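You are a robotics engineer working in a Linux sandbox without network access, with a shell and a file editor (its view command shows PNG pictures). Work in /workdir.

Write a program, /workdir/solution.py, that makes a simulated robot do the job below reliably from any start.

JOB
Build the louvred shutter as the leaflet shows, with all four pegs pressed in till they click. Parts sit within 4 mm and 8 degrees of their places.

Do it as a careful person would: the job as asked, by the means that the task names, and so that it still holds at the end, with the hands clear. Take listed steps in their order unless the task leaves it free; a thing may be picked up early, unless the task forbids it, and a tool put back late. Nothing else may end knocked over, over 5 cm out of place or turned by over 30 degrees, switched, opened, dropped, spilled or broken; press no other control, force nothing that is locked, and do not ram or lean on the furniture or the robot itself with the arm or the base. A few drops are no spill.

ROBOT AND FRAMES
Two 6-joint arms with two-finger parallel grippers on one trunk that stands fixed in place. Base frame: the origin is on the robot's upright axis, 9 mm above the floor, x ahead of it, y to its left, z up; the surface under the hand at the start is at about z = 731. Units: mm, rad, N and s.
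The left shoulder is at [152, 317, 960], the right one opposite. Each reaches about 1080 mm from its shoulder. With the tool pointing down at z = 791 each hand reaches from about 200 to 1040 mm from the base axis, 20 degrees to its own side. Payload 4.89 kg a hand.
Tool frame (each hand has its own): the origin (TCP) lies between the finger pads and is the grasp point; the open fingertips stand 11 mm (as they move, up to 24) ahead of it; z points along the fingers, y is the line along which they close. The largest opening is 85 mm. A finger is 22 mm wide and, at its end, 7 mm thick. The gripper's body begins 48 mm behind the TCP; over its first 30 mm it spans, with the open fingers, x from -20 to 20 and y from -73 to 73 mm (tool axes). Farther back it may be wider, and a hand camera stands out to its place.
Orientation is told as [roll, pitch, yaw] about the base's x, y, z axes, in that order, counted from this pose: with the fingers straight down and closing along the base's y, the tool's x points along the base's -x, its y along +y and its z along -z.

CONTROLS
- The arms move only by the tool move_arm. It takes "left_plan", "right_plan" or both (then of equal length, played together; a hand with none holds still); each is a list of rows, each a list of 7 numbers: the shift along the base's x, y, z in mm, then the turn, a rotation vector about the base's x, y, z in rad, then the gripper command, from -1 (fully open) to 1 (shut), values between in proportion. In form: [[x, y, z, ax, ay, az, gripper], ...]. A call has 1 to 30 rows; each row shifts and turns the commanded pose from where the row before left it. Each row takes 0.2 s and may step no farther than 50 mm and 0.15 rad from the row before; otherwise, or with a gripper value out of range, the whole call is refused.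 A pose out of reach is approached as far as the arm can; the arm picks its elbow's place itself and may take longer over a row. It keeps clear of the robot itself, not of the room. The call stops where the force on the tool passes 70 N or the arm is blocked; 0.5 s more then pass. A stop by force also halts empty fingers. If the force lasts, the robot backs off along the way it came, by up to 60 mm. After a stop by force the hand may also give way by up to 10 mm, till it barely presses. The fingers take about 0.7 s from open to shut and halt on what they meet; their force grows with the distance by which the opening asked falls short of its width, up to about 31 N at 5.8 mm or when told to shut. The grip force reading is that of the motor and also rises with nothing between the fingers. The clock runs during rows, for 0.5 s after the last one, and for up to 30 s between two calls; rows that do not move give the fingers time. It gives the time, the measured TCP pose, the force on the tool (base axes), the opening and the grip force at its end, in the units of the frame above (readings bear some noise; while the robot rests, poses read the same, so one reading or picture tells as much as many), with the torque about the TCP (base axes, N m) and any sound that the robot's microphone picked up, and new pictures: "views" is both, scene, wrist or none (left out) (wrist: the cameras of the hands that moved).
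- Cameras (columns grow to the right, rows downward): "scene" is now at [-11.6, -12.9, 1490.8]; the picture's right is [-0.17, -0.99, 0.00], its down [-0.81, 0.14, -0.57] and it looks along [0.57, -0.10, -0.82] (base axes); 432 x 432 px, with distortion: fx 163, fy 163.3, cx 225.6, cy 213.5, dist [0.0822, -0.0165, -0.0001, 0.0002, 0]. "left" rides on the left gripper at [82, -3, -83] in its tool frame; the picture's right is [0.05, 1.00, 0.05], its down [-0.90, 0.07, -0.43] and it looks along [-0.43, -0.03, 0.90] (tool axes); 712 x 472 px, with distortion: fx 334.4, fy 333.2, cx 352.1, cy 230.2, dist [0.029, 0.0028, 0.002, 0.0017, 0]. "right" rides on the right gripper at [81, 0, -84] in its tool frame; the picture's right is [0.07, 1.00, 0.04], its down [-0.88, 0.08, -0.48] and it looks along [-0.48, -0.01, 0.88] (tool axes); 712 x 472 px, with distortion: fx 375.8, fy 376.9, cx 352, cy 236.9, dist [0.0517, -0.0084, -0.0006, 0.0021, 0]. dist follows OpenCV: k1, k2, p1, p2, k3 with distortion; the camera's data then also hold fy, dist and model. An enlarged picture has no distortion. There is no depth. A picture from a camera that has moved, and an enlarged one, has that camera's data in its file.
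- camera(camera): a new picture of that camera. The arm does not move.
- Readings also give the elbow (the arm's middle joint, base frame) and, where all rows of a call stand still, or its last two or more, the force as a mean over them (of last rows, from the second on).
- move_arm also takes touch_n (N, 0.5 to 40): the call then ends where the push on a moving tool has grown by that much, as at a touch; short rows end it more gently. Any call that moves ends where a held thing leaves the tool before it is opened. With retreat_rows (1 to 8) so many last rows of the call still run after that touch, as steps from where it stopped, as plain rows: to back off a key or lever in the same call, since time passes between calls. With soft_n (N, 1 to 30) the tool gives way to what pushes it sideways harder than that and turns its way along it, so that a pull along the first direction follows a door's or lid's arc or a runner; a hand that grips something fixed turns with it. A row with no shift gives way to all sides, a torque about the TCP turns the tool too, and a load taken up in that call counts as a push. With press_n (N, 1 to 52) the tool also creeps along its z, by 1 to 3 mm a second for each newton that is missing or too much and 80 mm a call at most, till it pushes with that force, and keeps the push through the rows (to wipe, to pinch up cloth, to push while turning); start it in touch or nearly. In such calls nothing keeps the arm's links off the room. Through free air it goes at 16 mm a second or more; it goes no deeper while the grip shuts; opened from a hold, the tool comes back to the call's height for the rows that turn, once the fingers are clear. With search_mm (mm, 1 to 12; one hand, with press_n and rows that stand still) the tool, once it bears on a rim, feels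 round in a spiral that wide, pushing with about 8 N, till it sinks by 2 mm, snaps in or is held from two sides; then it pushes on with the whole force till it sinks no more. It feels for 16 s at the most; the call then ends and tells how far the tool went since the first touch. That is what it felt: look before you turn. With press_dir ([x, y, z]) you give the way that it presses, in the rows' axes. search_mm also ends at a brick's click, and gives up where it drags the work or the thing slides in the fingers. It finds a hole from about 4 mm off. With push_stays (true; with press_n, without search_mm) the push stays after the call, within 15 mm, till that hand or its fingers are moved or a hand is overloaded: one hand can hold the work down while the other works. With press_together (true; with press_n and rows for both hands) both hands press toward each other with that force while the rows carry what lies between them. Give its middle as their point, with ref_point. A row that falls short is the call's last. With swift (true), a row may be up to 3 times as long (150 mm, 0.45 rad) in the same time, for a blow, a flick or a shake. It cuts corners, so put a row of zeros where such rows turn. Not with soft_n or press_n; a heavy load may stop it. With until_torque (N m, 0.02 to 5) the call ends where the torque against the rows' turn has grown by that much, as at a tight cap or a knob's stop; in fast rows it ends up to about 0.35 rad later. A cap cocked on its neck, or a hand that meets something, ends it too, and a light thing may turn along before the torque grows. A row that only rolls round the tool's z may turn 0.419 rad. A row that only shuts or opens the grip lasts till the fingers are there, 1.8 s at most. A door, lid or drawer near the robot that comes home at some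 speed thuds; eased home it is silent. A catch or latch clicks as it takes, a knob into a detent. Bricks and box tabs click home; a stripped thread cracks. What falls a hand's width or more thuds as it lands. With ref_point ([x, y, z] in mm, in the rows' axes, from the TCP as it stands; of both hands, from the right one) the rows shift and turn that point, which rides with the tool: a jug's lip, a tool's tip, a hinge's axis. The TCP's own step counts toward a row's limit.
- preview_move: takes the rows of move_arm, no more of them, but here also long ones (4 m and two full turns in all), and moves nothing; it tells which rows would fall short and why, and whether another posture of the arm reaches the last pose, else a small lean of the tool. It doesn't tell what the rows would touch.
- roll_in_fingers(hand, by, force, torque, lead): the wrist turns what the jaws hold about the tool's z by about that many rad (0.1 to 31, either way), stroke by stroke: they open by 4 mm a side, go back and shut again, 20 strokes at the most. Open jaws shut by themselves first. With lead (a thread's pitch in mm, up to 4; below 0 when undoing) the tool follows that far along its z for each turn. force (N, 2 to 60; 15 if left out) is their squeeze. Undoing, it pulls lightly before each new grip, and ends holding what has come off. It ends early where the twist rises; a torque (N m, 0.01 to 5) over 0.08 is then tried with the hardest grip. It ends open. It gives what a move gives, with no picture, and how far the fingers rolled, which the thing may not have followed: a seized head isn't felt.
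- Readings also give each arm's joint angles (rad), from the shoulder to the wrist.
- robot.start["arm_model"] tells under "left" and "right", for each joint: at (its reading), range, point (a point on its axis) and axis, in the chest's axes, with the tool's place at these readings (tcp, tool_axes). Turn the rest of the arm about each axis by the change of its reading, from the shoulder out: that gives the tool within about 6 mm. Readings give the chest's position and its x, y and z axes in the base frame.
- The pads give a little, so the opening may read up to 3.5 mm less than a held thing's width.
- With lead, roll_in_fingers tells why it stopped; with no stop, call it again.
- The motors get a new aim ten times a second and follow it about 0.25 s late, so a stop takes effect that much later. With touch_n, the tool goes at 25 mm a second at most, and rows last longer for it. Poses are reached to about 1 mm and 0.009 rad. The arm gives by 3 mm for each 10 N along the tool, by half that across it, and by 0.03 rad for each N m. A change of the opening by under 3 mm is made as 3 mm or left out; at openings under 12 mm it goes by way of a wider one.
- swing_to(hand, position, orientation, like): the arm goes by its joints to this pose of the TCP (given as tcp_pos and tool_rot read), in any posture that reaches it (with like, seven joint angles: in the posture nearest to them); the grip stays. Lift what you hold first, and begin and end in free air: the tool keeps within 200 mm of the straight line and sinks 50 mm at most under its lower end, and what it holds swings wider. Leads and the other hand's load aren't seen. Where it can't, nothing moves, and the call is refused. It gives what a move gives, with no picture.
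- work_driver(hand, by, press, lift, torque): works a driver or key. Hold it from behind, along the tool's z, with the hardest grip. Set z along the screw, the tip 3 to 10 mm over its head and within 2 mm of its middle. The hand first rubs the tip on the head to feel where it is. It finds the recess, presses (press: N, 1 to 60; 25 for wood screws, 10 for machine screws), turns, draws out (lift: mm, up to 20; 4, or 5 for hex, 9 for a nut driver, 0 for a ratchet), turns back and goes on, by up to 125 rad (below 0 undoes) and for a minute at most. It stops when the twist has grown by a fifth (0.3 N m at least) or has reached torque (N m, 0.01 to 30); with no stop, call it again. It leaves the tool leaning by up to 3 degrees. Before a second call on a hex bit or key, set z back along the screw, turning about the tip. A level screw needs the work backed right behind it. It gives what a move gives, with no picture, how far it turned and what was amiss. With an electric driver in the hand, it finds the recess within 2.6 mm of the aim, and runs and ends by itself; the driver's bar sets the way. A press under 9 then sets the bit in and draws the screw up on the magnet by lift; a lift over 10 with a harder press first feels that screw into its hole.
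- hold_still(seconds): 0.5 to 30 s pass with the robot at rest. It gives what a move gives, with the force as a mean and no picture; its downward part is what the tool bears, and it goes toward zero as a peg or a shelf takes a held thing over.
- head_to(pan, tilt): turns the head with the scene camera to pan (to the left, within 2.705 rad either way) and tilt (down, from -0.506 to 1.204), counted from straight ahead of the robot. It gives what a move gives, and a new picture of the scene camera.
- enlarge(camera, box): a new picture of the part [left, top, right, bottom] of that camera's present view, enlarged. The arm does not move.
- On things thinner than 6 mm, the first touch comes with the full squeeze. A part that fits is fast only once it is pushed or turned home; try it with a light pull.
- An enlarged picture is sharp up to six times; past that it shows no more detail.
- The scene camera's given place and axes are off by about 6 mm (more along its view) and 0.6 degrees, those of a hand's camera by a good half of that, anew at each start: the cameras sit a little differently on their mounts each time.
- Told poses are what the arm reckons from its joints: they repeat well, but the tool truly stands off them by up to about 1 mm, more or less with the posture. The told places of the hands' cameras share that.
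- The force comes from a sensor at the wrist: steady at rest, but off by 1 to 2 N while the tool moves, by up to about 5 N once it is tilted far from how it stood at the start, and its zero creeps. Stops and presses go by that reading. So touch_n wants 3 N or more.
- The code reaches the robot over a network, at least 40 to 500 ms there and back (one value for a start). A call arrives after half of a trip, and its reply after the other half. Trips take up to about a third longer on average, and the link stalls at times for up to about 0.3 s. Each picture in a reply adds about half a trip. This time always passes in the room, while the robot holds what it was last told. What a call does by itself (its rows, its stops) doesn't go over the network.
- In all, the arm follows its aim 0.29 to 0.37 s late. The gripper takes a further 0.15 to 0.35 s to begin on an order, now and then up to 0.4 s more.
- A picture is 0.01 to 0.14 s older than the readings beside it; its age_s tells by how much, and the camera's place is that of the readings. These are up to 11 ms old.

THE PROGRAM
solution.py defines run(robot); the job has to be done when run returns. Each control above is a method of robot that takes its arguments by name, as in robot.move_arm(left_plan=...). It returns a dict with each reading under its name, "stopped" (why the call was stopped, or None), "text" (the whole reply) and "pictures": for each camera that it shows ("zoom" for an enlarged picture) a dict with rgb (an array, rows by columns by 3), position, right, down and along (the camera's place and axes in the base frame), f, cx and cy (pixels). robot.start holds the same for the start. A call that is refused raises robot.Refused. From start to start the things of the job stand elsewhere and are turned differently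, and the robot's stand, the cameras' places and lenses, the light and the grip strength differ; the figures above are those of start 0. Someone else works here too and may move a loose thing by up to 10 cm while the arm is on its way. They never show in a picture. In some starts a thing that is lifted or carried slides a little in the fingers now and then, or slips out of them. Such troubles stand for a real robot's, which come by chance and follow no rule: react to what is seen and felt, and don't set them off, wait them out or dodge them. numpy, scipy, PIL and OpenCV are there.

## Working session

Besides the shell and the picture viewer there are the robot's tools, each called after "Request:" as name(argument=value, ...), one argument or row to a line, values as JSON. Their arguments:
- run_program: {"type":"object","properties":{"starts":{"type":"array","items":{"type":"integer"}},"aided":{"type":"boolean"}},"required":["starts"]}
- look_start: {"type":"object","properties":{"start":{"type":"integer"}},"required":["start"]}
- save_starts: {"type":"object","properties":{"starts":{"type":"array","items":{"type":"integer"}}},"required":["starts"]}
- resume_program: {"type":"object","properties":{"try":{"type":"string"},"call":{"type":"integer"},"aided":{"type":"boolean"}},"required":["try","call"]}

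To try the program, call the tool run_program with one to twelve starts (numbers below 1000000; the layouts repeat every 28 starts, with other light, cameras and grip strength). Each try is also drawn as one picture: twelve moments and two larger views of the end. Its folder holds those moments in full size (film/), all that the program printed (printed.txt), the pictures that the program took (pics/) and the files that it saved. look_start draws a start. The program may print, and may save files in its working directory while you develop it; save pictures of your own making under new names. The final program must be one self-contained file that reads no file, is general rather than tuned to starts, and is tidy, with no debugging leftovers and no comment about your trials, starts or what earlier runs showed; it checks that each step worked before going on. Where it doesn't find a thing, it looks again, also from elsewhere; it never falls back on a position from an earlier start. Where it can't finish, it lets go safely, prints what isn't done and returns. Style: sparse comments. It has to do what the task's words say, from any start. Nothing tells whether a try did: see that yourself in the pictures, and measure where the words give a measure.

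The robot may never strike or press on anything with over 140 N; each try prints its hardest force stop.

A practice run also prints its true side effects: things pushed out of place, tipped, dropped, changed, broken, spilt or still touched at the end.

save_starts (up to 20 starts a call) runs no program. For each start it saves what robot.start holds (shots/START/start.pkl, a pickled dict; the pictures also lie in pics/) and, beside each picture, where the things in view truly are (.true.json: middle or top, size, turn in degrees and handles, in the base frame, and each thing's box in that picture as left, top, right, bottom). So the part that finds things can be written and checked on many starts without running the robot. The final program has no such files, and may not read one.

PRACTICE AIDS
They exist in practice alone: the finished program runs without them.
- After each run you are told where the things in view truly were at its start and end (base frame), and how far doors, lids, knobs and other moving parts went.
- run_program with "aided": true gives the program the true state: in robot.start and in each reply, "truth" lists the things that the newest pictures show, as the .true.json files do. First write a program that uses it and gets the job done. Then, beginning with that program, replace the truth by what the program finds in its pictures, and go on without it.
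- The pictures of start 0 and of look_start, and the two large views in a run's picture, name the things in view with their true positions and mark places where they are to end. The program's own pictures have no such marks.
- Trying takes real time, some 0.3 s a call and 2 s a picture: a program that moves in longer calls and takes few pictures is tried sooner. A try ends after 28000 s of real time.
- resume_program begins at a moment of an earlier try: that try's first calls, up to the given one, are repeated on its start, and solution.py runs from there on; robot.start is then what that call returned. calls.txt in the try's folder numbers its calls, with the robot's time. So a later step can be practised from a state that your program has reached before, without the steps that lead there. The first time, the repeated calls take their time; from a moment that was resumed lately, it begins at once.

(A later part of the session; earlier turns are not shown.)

Request:
run_program(
  starts=[311,315,318,319,320,325,327,328,329,330,333,334],
  aided=true,
)

```text
start 311: the program ran to its end; ended at 1300 s after 573 calls; force stops 0; side effects: none; picture: runs/018_start311/film.png
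truly, at the start (base frame, mm): white shutter frame middle [733.0, 147.0, 769.0], turned -79.0 degrees; teal slat middle [686.0, -151.0, 776.0], turned -176.0 degrees; teal slat middle [722.0, -148.0, 776.0], turned -176.0 degrees; teal slat middle [757.0, -146.0, 776.0], turned -176.0 degrees; teal slat middle [793.0, -144.0, 776.0], turned -176.0 degrees; teal slat middle [829.0, -142.0, 776.0], turned -176.0 degrees; teal slat middle [865.0, -139.0, 776.0], turned -176.0 degrees; teal slat middle [901.0, -137.0, 776.0], turned -176.0 degrees; teal slat middle [937.0, -135.0, 776.0], turned -176.0 degrees; white cover strip middle [777.0, 487.0, 770.0], turned 84.0 degrees; white cover strip middle [705.0, 478.0, 770.0], turned 81.0 degrees; wooden peg middle [652.0, 531.0, 777.0], turned 174.0 degrees; wooden peg middle [645.0, 472.0, 777.0], turned -82.0 degrees; wooden peg middle [983.0, -148.0, 754.0], turned -113.0 degrees; peg board middle [704.0, 495.0, 764.0], turned 174.0 degrees
truly, at the end (base frame, mm): white shutter frame middle [733.0, 150.0, 769.0], turned -79.0 degrees; teal slat middle [753.0, 47.0, 768.0], turned 101.0 degrees; teal slat middle [725.0, 194.0, 768.0], turned 101.0 degrees; teal slat middle [730.0, 165.0, 768.0], turned -79.0 degrees; teal slat middle [747.0, 77.0, 768.0], turned 101.0 degrees; teal slat middle [742.0, 106.0, 768.0], turned 101.0 degrees; teal slat middle [736.0, 136.0, 768.0], turned -79.0 degrees; teal slat middle [718.0, 224.0, 768.0], turned 101.0 degrees; teal slat middle [713.0, 253.0, 768.0], turned 101.0 degrees; white cover strip middle [639.0, 131.0, 794.0], turned -79.0 degrees; white cover strip middle [827.0, 168.0, 794.0], turned 101.0 degrees; wooden peg middle [620.0, 230.0, 795.0], turned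 80.0 degrees; wooden peg middle [809.0, 266.0, 795.0], turned -176.0 degrees; wooden peg middle [983.0, -148.0, 754.0], turned -113.0 degrees; folded red t-shirt middle [604.0, 893.0, 777.0], turned -80.0 degrees; folded red t-shirt middle [616.0, 887.0, 756.0], turned -82.0 degrees
Stopped: no peg can be gripped.
Not done: 1 of the 4 pegs.

start 315: the program ran to its end; ended at 771 s after 389 calls; force stops 0; side effects: none; picture: runs/018_start315/film.png
truly, at the start (base frame, mm): white shutter frame middle [830.0, -34.0, 759.0], turned -169.0 degrees; teal slat middle [742.0, 445.0, 766.0], turned 100.0 degrees; teal slat middle [748.0, 409.0, 766.0], turned 100.0 degrees; teal slat middle [755.0, 374.0, 766.0], turned 100.0 degrees; teal slat middle [761.0, 338.0, 766.0], turned 100.0 degrees; teal slat middle [768.0, 303.0, 766.0], turned 100.0 degrees; teal slat middle [764.0, 265.0, 766.0], turned 100.0 degrees; teal slat middle [781.0, 232.0, 766.0], turned 100.0 degrees; teal slat middle [787.0, 197.0, 766.0], turned 100.0 degrees; white cover strip middle [874.0, -245.0, 760.0], turned -159.0 degrees; white cover strip middle [890.0, -327.0, 760.0], turned 17.0 degrees; wooden peg middle [799.0, -499.0, 744.0], turned -174.0 degrees; wooden peg middle [907.0, -386.0, 767.0], turned -10.0 degrees; wooden peg middle [961.0, -362.0, 767.0], turned -49.0 degrees; wooden peg middle [739.0, -227.0, 744.0], turned -87.0 degrees; peg board middle [911.0, -324.0, 754.0], turned -66.0 degrees
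truly, at the end (base frame, mm): white shutter frame middle [831.0, -34.0, 759.0], turned -169.0 degrees; teal slat middle [905.0, -21.0, 758.0], turned 11.0 degrees; teal slat middle [935.0, -15.0, 758.0], turned 11.0 degrees; teal slat middle [758.0, -48.0, 758.0], turned -169.0 degrees; teal slat middle [728.0, -53.0, 758.0], turned -169.0 degrees; teal slat middle [876.0, -25.0, 758.0], turned 11.0 degrees; teal slat middle [787.0, -42.0, 758.0], turned 11.0 degrees; teal slat middle [817.0, -37.0, 758.0], turned 11.0 degrees; teal slat middle [846.0, -31.0, 758.0], turned 11.0 degrees; white cover strip middle [848.0, -129.0, 784.0], turned -169.0 degrees; white cover strip middle [813.0, 61.0, 784.0], turned 11.0 degrees; wooden peg middle [750.0, -147.0, 785.0], turned -24.0 degrees; wooden peg middle [947.0, -110.0, 785.0], turned -141.0 degrees; folded red t-shirt middle [627.0, 697.0, 767.0], turned -75.0 degrees; folded red t-shirt middle [639.0, 692.0, 746.0], turned -78.0 degrees; green soap dish middle [779.0, 829.0, 744.0], turned -30.0 degrees

start 318: the program ran to its end; ended at 4196 s after 1929 calls; force stops 0; side effects: none; picture: runs/018_start318/film.png
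truly, at the start (base frame, mm): white shutter frame middle [812.0, -49.0, 773.0], turned -84.0 degrees; teal slat middle [823.0, 414.0, 780.0], turned 90.0 degrees; teal slat middle [823.0, 378.0, 780.0], turned 90.0 degrees; teal slat middle [824.0, 342.0, 780.0], turned 90.0 degrees; teal slat middle [824.0, 306.0, 780.0], turned 90.0 degrees; teal slat middle [824.0, 270.0, 780.0], turned 90.0 degrees; teal slat middle [825.0, 234.0, 780.0], turned 90.0 degrees; teal slat middle [825.0, 198.0, 780.0], turned 90.0 degrees; teal slat middle [825.0, 162.0, 780.0], turned 90.0 degrees; white cover strip middle [855.0, -277.0, 774.0], turned 6.0 degrees; white cover strip middle [855.0, -347.0, 774.0], turned -176.0 degrees; wooden peg middle [835.0, -471.0, 758.0], turned 159.0 degrees; wooden peg middle [838.0, -409.0, 781.0], turned -23.0 degrees; wooden peg middle [898.0, -402.0, 781.0], turned -2.0 degrees; wooden peg middle [992.0, -489.0, 758.0], turned -163.0 degrees; slat board middle [824.0, 288.0, 762.0], turned -90.0 degrees
truly, at the end (base frame, mm): white shutter frame middle [811.0, -49.0, 773.0], turned -84.0 degrees; teal slat middle [813.0, -63.0, 772.0], turned 96.0 degrees; teal slat middle [804.0, 26.0, 772.0], turned 96.0 degrees; teal slat middle [801.0, 56.0, 772.0], turned 96.0 degrees; teal slat middle [806.0, -4.0, 772.0], turned -84.0 degrees; teal slat middle [810.0, -33.0, 772.0], turned 96.0 degrees; teal slat middle [822.0, -153.0, 772.0], turned 96.0 degrees; teal slat middle [820.0, -123.0, 772.0], turned 96.0 degrees; teal slat middle [816.0, -93.0, 772.0], turned 96.0 degrees; white cover strip middle [716.0, -59.0, 798.0], turned 96.0 degrees; white cover strip middle [907.0, -38.0, 798.0], turned -84.0 degrees; folded red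 t-shirt middle [751.0, 689.0, 781.0], turned -85.0 degrees; folded red t-shirt middle [762.0, 682.0, 760.0], turned -88.0 degrees; pink wrapped soap middle [909.0, 590.0, 760.0], turned -43.0 degrees; green soap dish middle [947.0, 718.0, 758.0], turned -85.0 degrees
truly, parts that move: brown gift mailer right wall top turns from 90 (shut) to 0 (open) degrees: 0 at the start, 0 to 0 on the way, 0 at the end; brown gift mailer right outer wall turns from 90 (shut) to 0 (open) degrees: -0 at the start, -0 to -0 on the way, -0 at the end; brown gift mailer right inner wall turns from 90 (shut) to 0 (open) degrees: 0 at the start, 0 to 0 on the way, 0 at the end
Stopped: no peg was found.
Not done: 1 of the 4 pegs.

start 319: the program ran to its end; ended at 832 s after 407 calls; force stops 0; side effects: none; picture: runs/018_start319/film.png
truly, at the start (base frame, mm): white shutter frame middle [741.0, 91.0, 772.0], turned 94.0 degrees; teal slat middle [655.0, 554.0, 779.0], turned 117.0 degrees; teal slat middle [671.0, 522.0, 779.0], turned 117.0 degrees; teal slat middle [688.0, 490.0, 779.0], turned 117.0 degrees; teal slat middle [704.0, 458.0, 779.0], turned 117.0 degrees; teal slat middle [721.0, 426.0, 779.0], turned 117.0 degrees; teal slat middle [737.0, 394.0, 779.0], turned 117.0 degrees; teal slat middle [754.0, 362.0, 779.0], turned 117.0 degrees; teal slat middle [770.0, 329.0, 779.0], turned 117.0 degrees; white cover strip middle [831.0, -111.0, 773.0], turned -168.0 degrees; white cover strip middle [840.0, -191.0, 773.0], turned 6.0 degrees; wooden peg middle [726.0, -341.0, 757.0], turned -174.0 degrees; wooden peg middle [814.0, -256.0, 781.0], turned -125.0 degrees; wooden peg middle [874.0, -252.0, 781.0], turned -92.0 degrees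; wooden peg middle [995.0, -228.0, 761.0], turned -12.0 degrees; slat board middle [713.0, 442.0, 761.0], turned -63.0 degrees
truly, at the end (base frame, mm): white shutter frame middle [741.0, 91.0, 772.0], turned 94.0 degrees; teal slat middle [737.0, 135.0, 772.0], turned 94.0 degrees; teal slat middle [735.0, 195.0, 772.0], turned 94.0 degrees; teal slat middle [744.0, 15.0, 772.0], turned 94.0 degrees; teal slat middle [741.0, 75.0, 772.0], turned 94.0 degrees; teal slat middle [747.0, -15.0, 772.0], turned 94.0 degrees; teal slat middle [740.0, 105.0, 772.0], turned 94.0 degrees; teal slat middle [743.0, 45.0, 772.0], turned -86.0 degrees; teal slat middle [735.0, 165.0, 772.0], turned 94.0 degrees; white cover strip middle [836.0, 96.0, 797.0], turned 93.0 degrees; white cover strip middle [645.0, 85.0, 797.0], turned 93.0 degrees; wooden peg middle [843.0, -3.0, 799.0], turned -135.0 degrees; wooden peg middle [651.0, -15.0, 799.0], turned -63.0 degrees; wooden peg middle [639.0, 185.0, 799.0], turned -59.0 degrees; wooden peg middle [830.0, 196.0, 799.0], turned -152.0 degrees; folded red t-shirt middle [606.0, 828.0, 781.0], turned -79.0 degrees

start 320: the program ran to its end; ended at 1070 s after 523 calls; force stops 0; side effects: none; picture: runs/018_start320/film.png
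truly, at the start (base frame, mm): white shutter frame middle [833.0, -24.0, 772.0], turned -105.0 degrees; teal slat middle [910.0, 417.0, 779.0], turned 73.0 degrees; teal slat middle [900.0, 382.0, 779.0], turned 73.0 degrees; teal slat middle [890.0, 348.0, 779.0], turned 73.0 degrees; teal slat middle [879.0, 313.0, 779.0], turned 73.0 degrees; teal slat middle [869.0, 279.0, 779.0], turned 73.0 degrees; teal slat middle [858.0, 245.0, 779.0], turned 73.0 degrees; teal slat middle [848.0, 210.0, 779.0], turned 73.0 degrees; teal slat middle [837.0, 176.0, 779.0], turned 73.0 degrees; white cover strip middle [806.0, -251.0, 773.0], turned 175.0 degrees; white cover strip middle [798.0, -325.0, 773.0], turned 171.0 degrees; wooden peg middle [702.0, -449.0, 757.0], turned 116.0 degrees; wooden peg middle [765.0, -376.0, 780.0], turned -34.0 degrees; wooden peg middle [824.0, -382.0, 780.0], turned -147.0 degrees; wooden peg middle [635.0, -237.0, 757.0], turned 135.0 degrees; peg board middle [799.0, -324.0, 767.0], turned -95.0 degrees
truly, at the end (base frame, mm): white shutter frame middle [832.0, -28.0, 772.0], turned -104.0 degrees; teal slat middle [828.0, -42.0, 771.0], turned 76.0 degrees; teal slat middle [820.0, -71.0, 771.0], turned 76.0 degrees; teal slat middle [813.0, -100.0, 771.0], turned 76.0 degrees; teal slat middle [805.0, -129.0, 771.0], turned 76.0 degrees; teal slat middle [835.0, -12.0, 771.0], turned 76.0 degrees; teal slat middle [858.0, 75.0, 771.0], turned 76.0 degrees; teal slat middle [850.0, 46.0, 771.0], turned 76.0 degrees; teal slat middle [843.0, 17.0, 771.0], turned 76.0 degrees; white cover strip middle [739.0, -4.0, 797.0], turned -104.0 degrees; white cover strip middle [797.0, -343.0, 770.0], turned 175.0 degrees; wooden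 peg middle [702.0, -449.0, 757.0], turned 116.0 degrees; wooden peg middle [765.0, -376.0, 780.0], turned -34.0 degrees; wooden peg middle [824.0, -382.0, 780.0], turned -147.0 degrees; wooden peg middle [635.0, -237.0, 757.0], turned 135.0 degrees; folded red t-shirt middle [903.0, 719.0, 780.0], turned -97.0 degrees
Stopped: no strip can be gripped.
Not done: 1 of the 2 strips.
Not done: 4 of the 4 pegs.

start 325: the program ran to its end; ended at 863 s after 422 calls; force stops 0; side effects: none; picture: runs/018_start325/film.png
truly, at the start (base frame, mm): white shutter frame middle [821.0, 239.0, 763.0], turned 106.0 degrees; teal slat middle [956.0, -19.0, 770.0], turned -158.0 degrees; teal slat middle [923.0, -33.0, 770.0], turned 22.0 degrees; teal slat middle [889.0, -46.0, 770.0], turned 22.0 degrees; teal slat middle [856.0, -60.0, 770.0], turned 22.0 degrees; teal slat middle [823.0, -73.0, 770.0], turned 22.0 degrees; teal slat middle [789.0, -87.0, 770.0], turned 22.0 degrees; teal slat middle [756.0, -100.0, 770.0], turned 22.0 degrees; teal slat middle [722.0, -114.0, 770.0], turned 22.0 degrees; white cover strip middle [636.0, 530.0, 764.0], turned 108.0 degrees; white cover strip middle [699.0, 550.0, 764.0], turned 104.0 degrees; wooden peg middle [825.0, 458.0, 758.0], turned -160.0 degrees; wooden peg middle [768.0, 542.0, 771.0], turned 148.0 degrees; wooden peg middle [770.0, 598.0, 771.0], turned 160.0 degrees; wooden peg middle [907.0, -186.0, 748.0], turned -178.0 degrees; peg board middle [706.0, 553.0, 758.0], turned 18.0 degrees
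truly, at the end (base frame, mm): white shutter frame middle [823.0, 239.0, 763.0], turned 106.0 degrees; teal slat middle [793.0, 339.0, 762.0], turned -74.0 degrees; teal slat middle [852.0, 137.0, 762.0], turned 106.0 degrees; teal slat middle [836.0, 195.0, 762.0], turned 106.0 degrees; teal slat middle [844.0, 166.0, 762.0], turned 106.0 degrees; teal slat middle [827.0, 224.0, 762.0], turned 106.0 degrees; teal slat middle [811.0, 281.0, 762.0], turned 106.0 degrees; teal slat middle [820.0, 253.0, 762.0], turned 106.0 degrees; teal slat middle [802.0, 310.0, 762.0], turned -74.0 degrees; white cover strip middle [915.0, 265.0, 788.0], turned 106.0 degrees; white cover strip middle [731.0, 212.0, 788.0], turned 106.0 degrees; wooden peg middle [758.0, 116.0, 789.0], turned 159.0 degrees; wooden peg middle [703.0, 308.0, 789.0], turned 30.0 degrees; wooden peg middle [887.0, 361.0, 789.0], turned -34.0 degrees; wooden peg middle [943.0, 169.0, 789.0], turned -119.0 degrees; folded red t-shirt middle [595.0, 959.0, 771.0], turned -77.0 degrees

start 327: the program ran to its end; ended at 909 s after 405 calls; force stops 0; side effects: none; picture: runs/018_start327/film.png
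truly, at the start (base frame, mm): white shutter frame middle [846.0, -55.0, 768.0], turned -95.0 degrees; teal slat middle [861.0, 420.0, 775.0], turned 87.0 degrees; teal slat middle [859.0, 384.0, 775.0], turned 87.0 degrees; teal slat middle [857.0, 349.0, 775.0], turned 87.0 degrees; teal slat middle [855.0, 313.0, 775.0], turned 87.0 degrees; teal slat middle [853.0, 277.0, 775.0], turned 87.0 degrees; teal slat middle [850.0, 241.0, 775.0], turned 87.0 degrees; teal slat middle [848.0, 205.0, 775.0], turned 86.0 degrees; teal slat middle [846.0, 169.0, 775.0], turned 87.0 degrees; white cover strip middle [794.0, -292.0, 769.0], turned 155.0 degrees; white cover strip middle [796.0, -381.0, 769.0], turned 159.0 degrees; wooden peg middle [627.0, -118.0, 753.0], turned 57.0 degrees; wooden peg middle [753.0, -419.0, 777.0], turned -44.0 degrees; wooden peg middle [790.0, -451.0, 776.0], turned -163.0 degrees; wooden peg middle [642.0, -387.0, 760.0], turned -171.0 degrees; peg board middle [798.0, -376.0, 763.0], turned -108.0 degrees
truly, at the end (base frame, mm): white shutter frame middle [846.0, -55.0, 768.0], turned -95.0 degrees; teal slat middle [848.0, -39.0, 768.0], turned 85.0 degrees; teal slat middle [852.0, 21.0, 768.0], turned 85.0 degrees; teal slat middle [855.0, 51.0, 768.0], turned 85.0 degrees; teal slat middle [843.0, -99.0, 768.0], turned 85.0 degrees; teal slat middle [850.0, -9.0, 768.0], turned 85.0 degrees; teal slat middle [845.0, -69.0, 768.0], turned 85.0 degrees; teal slat middle [838.0, -159.0, 768.0], turned 85.0 degrees; teal slat middle [840.0, -129.0, 768.0], turned 85.0 degrees; white cover strip middle [750.0, -47.0, 793.0], turned -95.0 degrees; white cover strip middle [942.0, -63.0, 793.0], turned -95.0 degrees; wooden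 peg middle [950.0, 37.0, 795.0], turned -154.0 degrees; wooden peg middle [933.0, -163.0, 795.0], turned -131.0 degrees; folded red t-shirt middle [784.0, 692.0, 777.0], turned -90.0 degrees; folded red t-shirt middle [794.0, 684.0, 755.0], turned -92.0 degrees; peg board middle [798.0, -376.0, 763.0], turned -108.0 degrees

start 328: the program ran to its end; ended at 1111 s after 497 calls; force stops 0; side effects: none; picture: runs/018_start328/film.png
truly, at the start (base frame, mm): white shutter frame middle [780.0, 142.0, 770.0], turned 15.0 degrees; teal slat middle [661.0, 544.0, 777.0], turned 112.0 degrees; teal slat middle [674.0, 511.0, 777.0], turned 112.0 degrees; teal slat middle [687.0, 477.0, 777.0], turned 112.0 degrees; teal slat middle [701.0, 444.0, 777.0], turned 112.0 degrees; teal slat middle [714.0, 411.0, 777.0], turned 112.0 degrees; teal slat middle [727.0, 377.0, 777.0], turned 112.0 degrees; teal slat middle [741.0, 344.0, 777.0], turned 112.0 degrees; teal slat middle [754.0, 310.0, 777.0], turned 112.0 degrees; white cover strip middle [825.0, -96.0, 771.0], turned -163.0 degrees; white cover strip middle [866.0, -153.0, 771.0], turned -162.0 degrees; wooden peg middle [762.0, -335.0, 755.0], turned 147.0 degrees; wooden peg middle [863.0, -233.0, 778.0], turned -68.0 degrees; wooden peg middle [914.0, -191.0, 778.0], turned -116.0 degrees; wooden peg middle [988.0, -287.0, 755.0], turned -48.0 degrees; slat board middle [707.0, 427.0, 759.0], turned -68.0 degrees
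truly, at the end (base frame, mm): white shutter frame middle [779.0, 143.0, 770.0], turned 16.0 degrees; teal slat middle [677.0, 115.0, 769.0], turned -164.0 degrees; teal slat middle [764.0, 138.0, 769.0], turned 16.0 degrees; teal slat middle [706.0, 123.0, 769.0], turned 16.0 degrees; teal slat middle [735.0, 130.0, 769.0], turned 16.0 degrees; teal slat middle [822.0, 155.0, 769.0], turned 16.0 degrees; teal slat middle [793.0, 147.0, 769.0], turned 16.0 degrees; teal slat middle [879.0, 171.0, 769.0], turned 16.0 degrees; teal slat middle [851.0, 163.0, 769.0], turned 16.0 degrees; white cover strip middle [754.0, 235.0, 795.0], turned -164.0 degrees; white cover strip middle [805.0, 50.0, 795.0], turned -164.0 degrees; wooden peg middle [850.0, 262.0, 796.0], turned -142.0 degrees; wooden peg middle [709.0, 23.0, 796.0], turned -113.0 degrees; wooden peg middle [657.0, 208.0, 796.0], turned -70.0 degrees; wooden peg middle [901.0, 77.0, 796.0], turned -177.0 degrees; folded red t-shirt middle [575.0, 829.0, 778.0], turned -76.0 degrees

start 329: the program ran to its end; ended at 1050 s after 469 calls; force stops 0; side effects: none; picture: runs/018_start329/film.png
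truly, at the start (base frame, mm): white shutter frame middle [870.0, -9.0, 758.0], turned -82.0 degrees; teal slat middle [770.0, 437.0, 765.0], turned 91.0 degrees; teal slat middle [771.0, 401.0, 765.0], turned 91.0 degrees; teal slat middle [771.0, 365.0, 765.0], turned 91.0 degrees; teal slat middle [772.0, 329.0, 765.0], turned 91.0 degrees; teal slat middle [773.0, 293.0, 765.0], turned 91.0 degrees; teal slat middle [774.0, 257.0, 765.0], turned 91.0 degrees; teal slat middle [775.0, 221.0, 765.0], turned 91.0 degrees; teal slat middle [776.0, 185.0, 765.0], turned 91.0 degrees; white cover strip middle [906.0, -231.0, 759.0], turned 6.0 degrees; white cover strip middle [962.0, -294.0, 759.0], turned 4.0 degrees; wooden peg middle [850.0, -398.0, 753.0], turned 62.0 degrees; wooden peg middle [891.0, -363.0, 766.0], turned 13.0 degrees; wooden peg middle [940.0, -377.0, 766.0], turned -155.0 degrees; wooden peg middle [999.0, -445.0, 743.0], turned -143.0 degrees; slat board middle [773.0, 311.0, 747.0], turned -89.0 degrees
truly, at the end (base frame, mm): white shutter frame middle [871.0, -8.0, 758.0], turned -82.0 degrees; teal slat middle [870.0, 7.0, 757.0], turned 98.0 degrees; teal slat middle [865.0, 37.0, 757.0], turned -82.0 degrees; teal slat middle [861.0, 67.0, 757.0], turned 98.0 degrees; teal slat middle [858.0, 97.0, 757.0], turned 98.0 degrees; teal slat middle [885.0, -112.0, 758.0], turned 98.0 degrees; teal slat middle [873.0, -22.0, 757.0], turned 98.0 degrees; teal slat middle [881.0, -82.0, 757.0], turned 98.0 degrees; teal slat middle [878.0, -52.0, 758.0], turned 98.0 degrees; white cover strip middle [776.0, -21.0, 783.0], turned 98.0 degrees; white cover strip middle [966.0, 5.0, 783.0], turned 98.0 degrees; wooden peg middle [980.0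, -94.0, 785.0], turned -152.0 degrees; wooden peg middle [790.0, -120.0, 784.0], turned 21.0 degrees; wooden peg middle [762.0, 78.0, 784.0], turned -115.0 degrees; wooden peg middle [953.0, 104.0, 784.0], turned -149.0 degrees; folded red t-shirt middle [673.0, 703.0, 766.0], turned -79.0 degrees

start 330: the program ran to its end; ended at 862 s after 419 calls; force stops 0; side effects: none; picture: runs/018_start330/film.png
truly, at the start (base frame, mm): white shutter frame middle [788.0, -88.0, 762.0], turned -96.0 degrees; teal slat middle [852.0, 367.0, 769.0], turned 77.0 degrees; teal slat middle [844.0, 332.0, 769.0], turned 78.0 degrees; teal slat middle [837.0, 297.0, 769.0], turned 78.0 degrees; teal slat middle [829.0, 261.0, 769.0], turned 78.0 degrees; teal slat middle [821.0, 226.0, 769.0], turned 78.0 degrees; teal slat middle [814.0, 191.0, 769.0], turned 78.0 degrees; teal slat middle [806.0, 156.0, 769.0], turned 78.0 degrees; teal slat middle [798.0, 121.0, 769.0], turned 78.0 degrees; white cover strip middle [721.0, -299.0, 763.0], turned 168.0 degrees; white cover strip middle [744.0, -390.0, 763.0], turned 170.0 degrees; wooden peg middle [572.0, -316.0, 747.0], turned 131.0 degrees; wooden peg middle [701.0, -437.0, 771.0], turned 19.0 degrees; wooden peg middle [712.0, -470.0, 757.0], turned 60.0 degrees; peg board middle [733.0, -383.0, 757.0], turned -92.0 degrees; slat board middle [825.0, 244.0, 751.0], turned -102.0 degrees
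truly, at the end (base frame, mm): white shutter frame middle [788.0, -89.0, 762.0], turned -96.0 degrees; teal slat middle [787.0, -103.0, 762.0], turned 84.0 degrees; teal slat middle [790.0, -73.0, 762.0], turned 84.0 degrees; teal slat middle [796.0, -13.0, 762.0], turned 84.0 degrees; teal slat middle [793.0, -43.0, 762.0], turned 84.0 degrees; teal slat middle [800.0, 16.0, 762.0], turned 84.0 degrees; teal slat middle [777.0, -192.0, 762.0], turned 84.0 degrees; teal slat middle [781.0, -163.0, 762.0], turned 84.0 degrees; teal slat middle [783.0, -133.0, 762.0], turned 84.0 degrees; white cover strip middle [693.0, -78.0, 787.0], turned -96.0 degrees; white cover strip middle [884.0, -99.0, 787.0], turned -96.0 degrees; wooden peg middle [895.0, 0.0, 789.0], turned 163.0 degrees; wooden peg middle [704.0, 21.0, 789.0], turned 43.0 degrees; wooden peg middle [682.0, -177.0, 789.0], turned 66.0 degrees; wooden peg middle [873.0, -199.0, 789.0], turned -170.0 degrees; folded red t-shirt middle [875.0, 667.0, 771.0], turned -99.0 degrees

start 333: the program ran to its end; ended at 893 s after 419 calls; force stops 0; side effects: none; picture: runs/018_start333/film.png
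truly, at the start (base frame, mm): white shutter frame middle [847.0, -78.0, 763.0], turned -88.0 degrees; teal slat middle [769.0, 400.0, 770.0], turned 107.0 degrees; teal slat middle [779.0, 365.0, 770.0], turned 107.0 degrees; teal slat middle [789.0, 331.0, 770.0], turned 107.0 degrees; teal slat middle [800.0, 296.0, 770.0], turned 107.0 degrees; teal slat middle [810.0, 262.0, 770.0], turned 107.0 degrees; teal slat middle [820.0, 228.0, 770.0], turned 107.0 degrees; teal slat middle [831.0, 193.0, 770.0], turned 107.0 degrees; teal slat middle [841.0, 159.0, 770.0], turned 107.0 degrees; white cover strip middle [828.0, -277.0, 764.0], turned 2.0 degrees; white cover strip middle [821.0, -347.0, 764.0], turned -175.0 degrees; wooden peg middle [750.0, -501.0, 748.0], turned -137.0 degrees; wooden peg middle [821.0, -413.0, 771.0], turned -140.0 degrees; wooden peg middle [881.0, -410.0, 771.0], turned -129.0 degrees; wooden peg middle [869.0, -509.0, 748.0], turned -108.0 degrees; slat board middle [805.0, 279.0, 752.0], turned -73.0 degrees
truly, at the end (base frame, mm): white shutter frame middle [846.0, -75.0, 763.0], turned -88.0 degrees; teal slat middle [843.0, 31.0, 762.0], turned 92.0 degrees; teal slat middle [845.0, -29.0, 762.0], turned 92.0 degrees; teal slat middle [843.0, 1.0, 762.0], turned 92.0 degrees; teal slat middle [850.0, -179.0, 762.0], turned 92.0 degrees; teal slat middle [847.0, -59.0, 762.0], turned 92.0 degrees; teal slat middle [847.0, -89.0, 762.0], turned 92.0 degrees; teal slat middle [849.0, -149.0, 762.0], turned 92.0 degrees; teal slat middle [847.0, -119.0, 762.0], turned 92.0 degrees; white cover strip middle [750.0, -77.0, 788.0], turned 92.0 degrees; white cover strip middle [943.0, -72.0, 788.0], turned -88.0 degrees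; wooden peg middle [753.0, -178.0, 789.0], turned -122.0 degrees; wooden peg middle [748.0, 22.0, 789.0], turned -98.0 degrees; wooden peg middle [945.0, -172.0, 789.0], turned -153.0 degrees; folded red t-shirt middle [761.0, 686.0, 771.0], turned -86.0 degrees; folded red t-shirt middle [773.0, 679.0, 750.0], turned -89.0 degrees

start 334: the program ran to its end; ended at 1283 s after 618 calls; force stops 0; side effects: none; picture: runs/018_start334/film.png
truly, at the start (base frame, mm): white shutter frame middle [848.0, -40.0, 766.0], turned -98.0 degrees; teal slat middle [875.0, 413.0, 773.0], turned 74.0 degrees; teal slat middle [865.0, 379.0, 773.0], turned 74.0 degrees; teal slat middle [855.0, 344.0, 773.0], turned 74.0 degrees; teal slat middle [845.0, 309.0, 773.0], turned 74.0 degrees; teal slat middle [835.0, 275.0, 773.0], turned 74.0 degrees; teal slat middle [825.0, 240.0, 773.0], turned 74.0 degrees; teal slat middle [815.0, 206.0, 773.0], turned 74.0 degrees; teal slat middle [805.0, 171.0, 773.0], turned 74.0 degrees; white cover strip middle [763.0, -274.0, 767.0], turned -169.0 degrees; white cover strip middle [786.0, -362.0, 767.0], turned -174.0 degrees; wooden peg middle [642.0, -137.0, 751.0], turned -124.0 degrees; wooden peg middle [757.0, -411.0, 774.0], turned 155.0 degrees; wooden peg middle [796.0, -428.0, 774.0], turned 25.0 degrees; wooden peg middle [591.0, -392.0, 751.0], turned -70.0 degrees; peg board middle [784.0, -354.0, 761.0], turned -86.0 degrees
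truly, at the end (base frame, mm): white shutter frame middle [848.0, -40.0, 766.0], turned -98.0 degrees; teal slat middle [842.0, -84.0, 765.0], turned 82.0 degrees; teal slat middle [846.0, -54.0, 765.0], turned 82.0 degrees; teal slat middle [849.0, -24.0, 765.0], turned 82.0 degrees; teal slat middle [854.0, 5.0, 765.0], turned 82.0 degrees; teal slat middle [857.0, 35.0, 765.0], turned 82.0 degrees; teal slat middle [862.0, 65.0, 765.0], turned 82.0 degrees; teal slat middle [837.0, -113.0, 765.0], turned 82.0 degrees; teal slat middle [833.0, -143.0, 765.0], turned -98.0 degrees; white cover strip middle [943.0, -53.0, 791.0], turned -98.0 degrees; white cover strip middle [752.0, -27.0, 791.0], turned 82.0 degrees; wooden peg middle [767.0, 73.0, 792.0], turned -28.0 degrees; wooden peg middle [929.0, -152.0, 792.0], turned -158.0 degrees; folded red t-shirt middle [854.0, 700.0, 774.0], turned -95.0 degrees; folded red t-shirt middle [864.0, 691.0, 753.0], turned -98.0 degrees
```

```bash
cd /workdir && wc -l src/*.py && ls runs | tail -15
```

```text
  157 src/10_geometry.py
  124 src/20_kinematics.py
   64 src/30_views.py
  168 src/40_shapes.py
  291 src/50_seeing.py
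   63 src/55_grasps.py
  123 src/60_robot.py
  127 src/70_bench.py
  254 src/75_scout.py
  472 src/80_job.py
 1843 total
017_start6
017_start65
017_start8
018_start311
018_start315
018_start318
018_start319
018_start320
018_start325
018_start327
018_start328
018_start329
018_start330
018_start333
018_start334
```

```bash
cd /workdir && for d in runs/018_start*; do echo "== $d"; grep -c "" $d/log.txt; grep -E "SETBACK" $d/log.txt | cut -c1-160 | head -14; done
```

```text
== runs/018_start311
306
[446 970s r1366] SETBACK plan_pick no peg can be gripped
[460 1005s r1408] SETBACK plan_pick no peg can be gripped
[474 1039s r1443] SETBACK plan_pick no peg can be gripped
[488 1074s r1478] SETBACK plan_pick no peg can be gripped
[502 1110s r1514] SETBACK plan_pick no peg can be gripped
[516 1146s r1550] SETBACK plan_pick no peg can be gripped
[530 1181s r1584] SETBACK plan_pick no peg can be gripped
[544 1216s r1618] SETBACK plan_pick no peg can be gripped
[558 1253s r1654] SETBACK plan_pick no peg can be gripped
[572 1290s r1691] SETBACK plan_pick no peg can be gripped
== runs/018_start315
245
== runs/018_start318
481
[51 100s r151] SETBACK play a part slipped from the fingers
[128 252s r352] SETBACK fill the slat does not sit in its place
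[172 343s r465] SETBACK fill the slat does not sit in its place
[319 654s r871] SETBACK play a part slipped from the fingers
[438 881s r1166] SETBACK play a part slipped from the fingers
[752 1552s r1918] SETBACK bring the peg did not go in
[806 1669s r2123] SETBACK fill the peg did not click
[937 1949s r2459] SETBACK plan_pick no peg can be gripped
[1062 2215s r2730] SETBACK plan_pick no peg was found
[1147 2402s r2918] SETBACK plan_pick no peg can be gripped
[1280 2707s r3208] SETBACK plan_pick no peg was found
[1416 3024s r3515] SETBACK plan_pick no peg was found
[1524 3259s r3746] SETBACK plan_pick no peg can be gripped
[1657 3564s r4042] SETBACK plan_pick no peg was found
== runs/018_start319
251
== runs/018_start320
293
[209 444s r733] SETBACK bring the slat did not go in
[240 518s r851] SETBACK fill the slat does not sit in its place
[336 720s r1123] SETBACK grip the grip missed
[374 783s r1206] SETBACK plan_pick no strip can be gripped
[387 803s r1231] SETBACK plan_pick no strip can be gripped
[400 824s r1255] SETBACK plan_pick no strip can be gripped
[413 845s r1279] SETBACK plan_pick no strip can be gripped
[426 870s r1306] SETBACK plan_pick no strip can be gripped
[439 891s r1332] SETBACK plan_pick no strip can be gripped
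[462 930s r1381] SETBACK plan_pick no strip can be gripped
[485 976s r1434] SETBACK plan_pick no strip can be gripped
[509 1037s r1496] SETBACK plan_pick no strip can be gripped
[522 1066s r1524] SETBACK plan_pick no strip can be gripped
== runs/018_start325
251
== runs/018_start327
251
== runs/018_start328
296
[133 275s r363] SETBACK play a part slipped from the fingers
[152 318s r409] SETBACK play a part slipped from the fingers
[281 594s r785] SETBACK play a part slipped from the fingers
[325 688s r900] SETBACK pick the strip is not where it was
== runs/018_start329
282
[104 215s r296] SETBACK fill the slat does not sit in its place
== runs/018_start330
260
== runs/018_start333
268
[178 368s r484] SETBACK play a part slipped from the fingers
== runs/018_start334
367
[183 381s r507] SETBACK play a part slipped from the fingers
[233 476s r618] SETBACK grip the grip missed
[266 546s r702] SETBACK plan_pick no slat can be gripped
[347 710s r916] SETBACK grip the fingers met something
[479 974s r1292] SETBACK bring the peg did not go in
[494 1007s r1347] SETBACK bring the peg did not go in
[508 1039s r1399] SETBACK bring the peg did not go in
[522 1072s r1452] SETBACK bring the peg did not go in
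```

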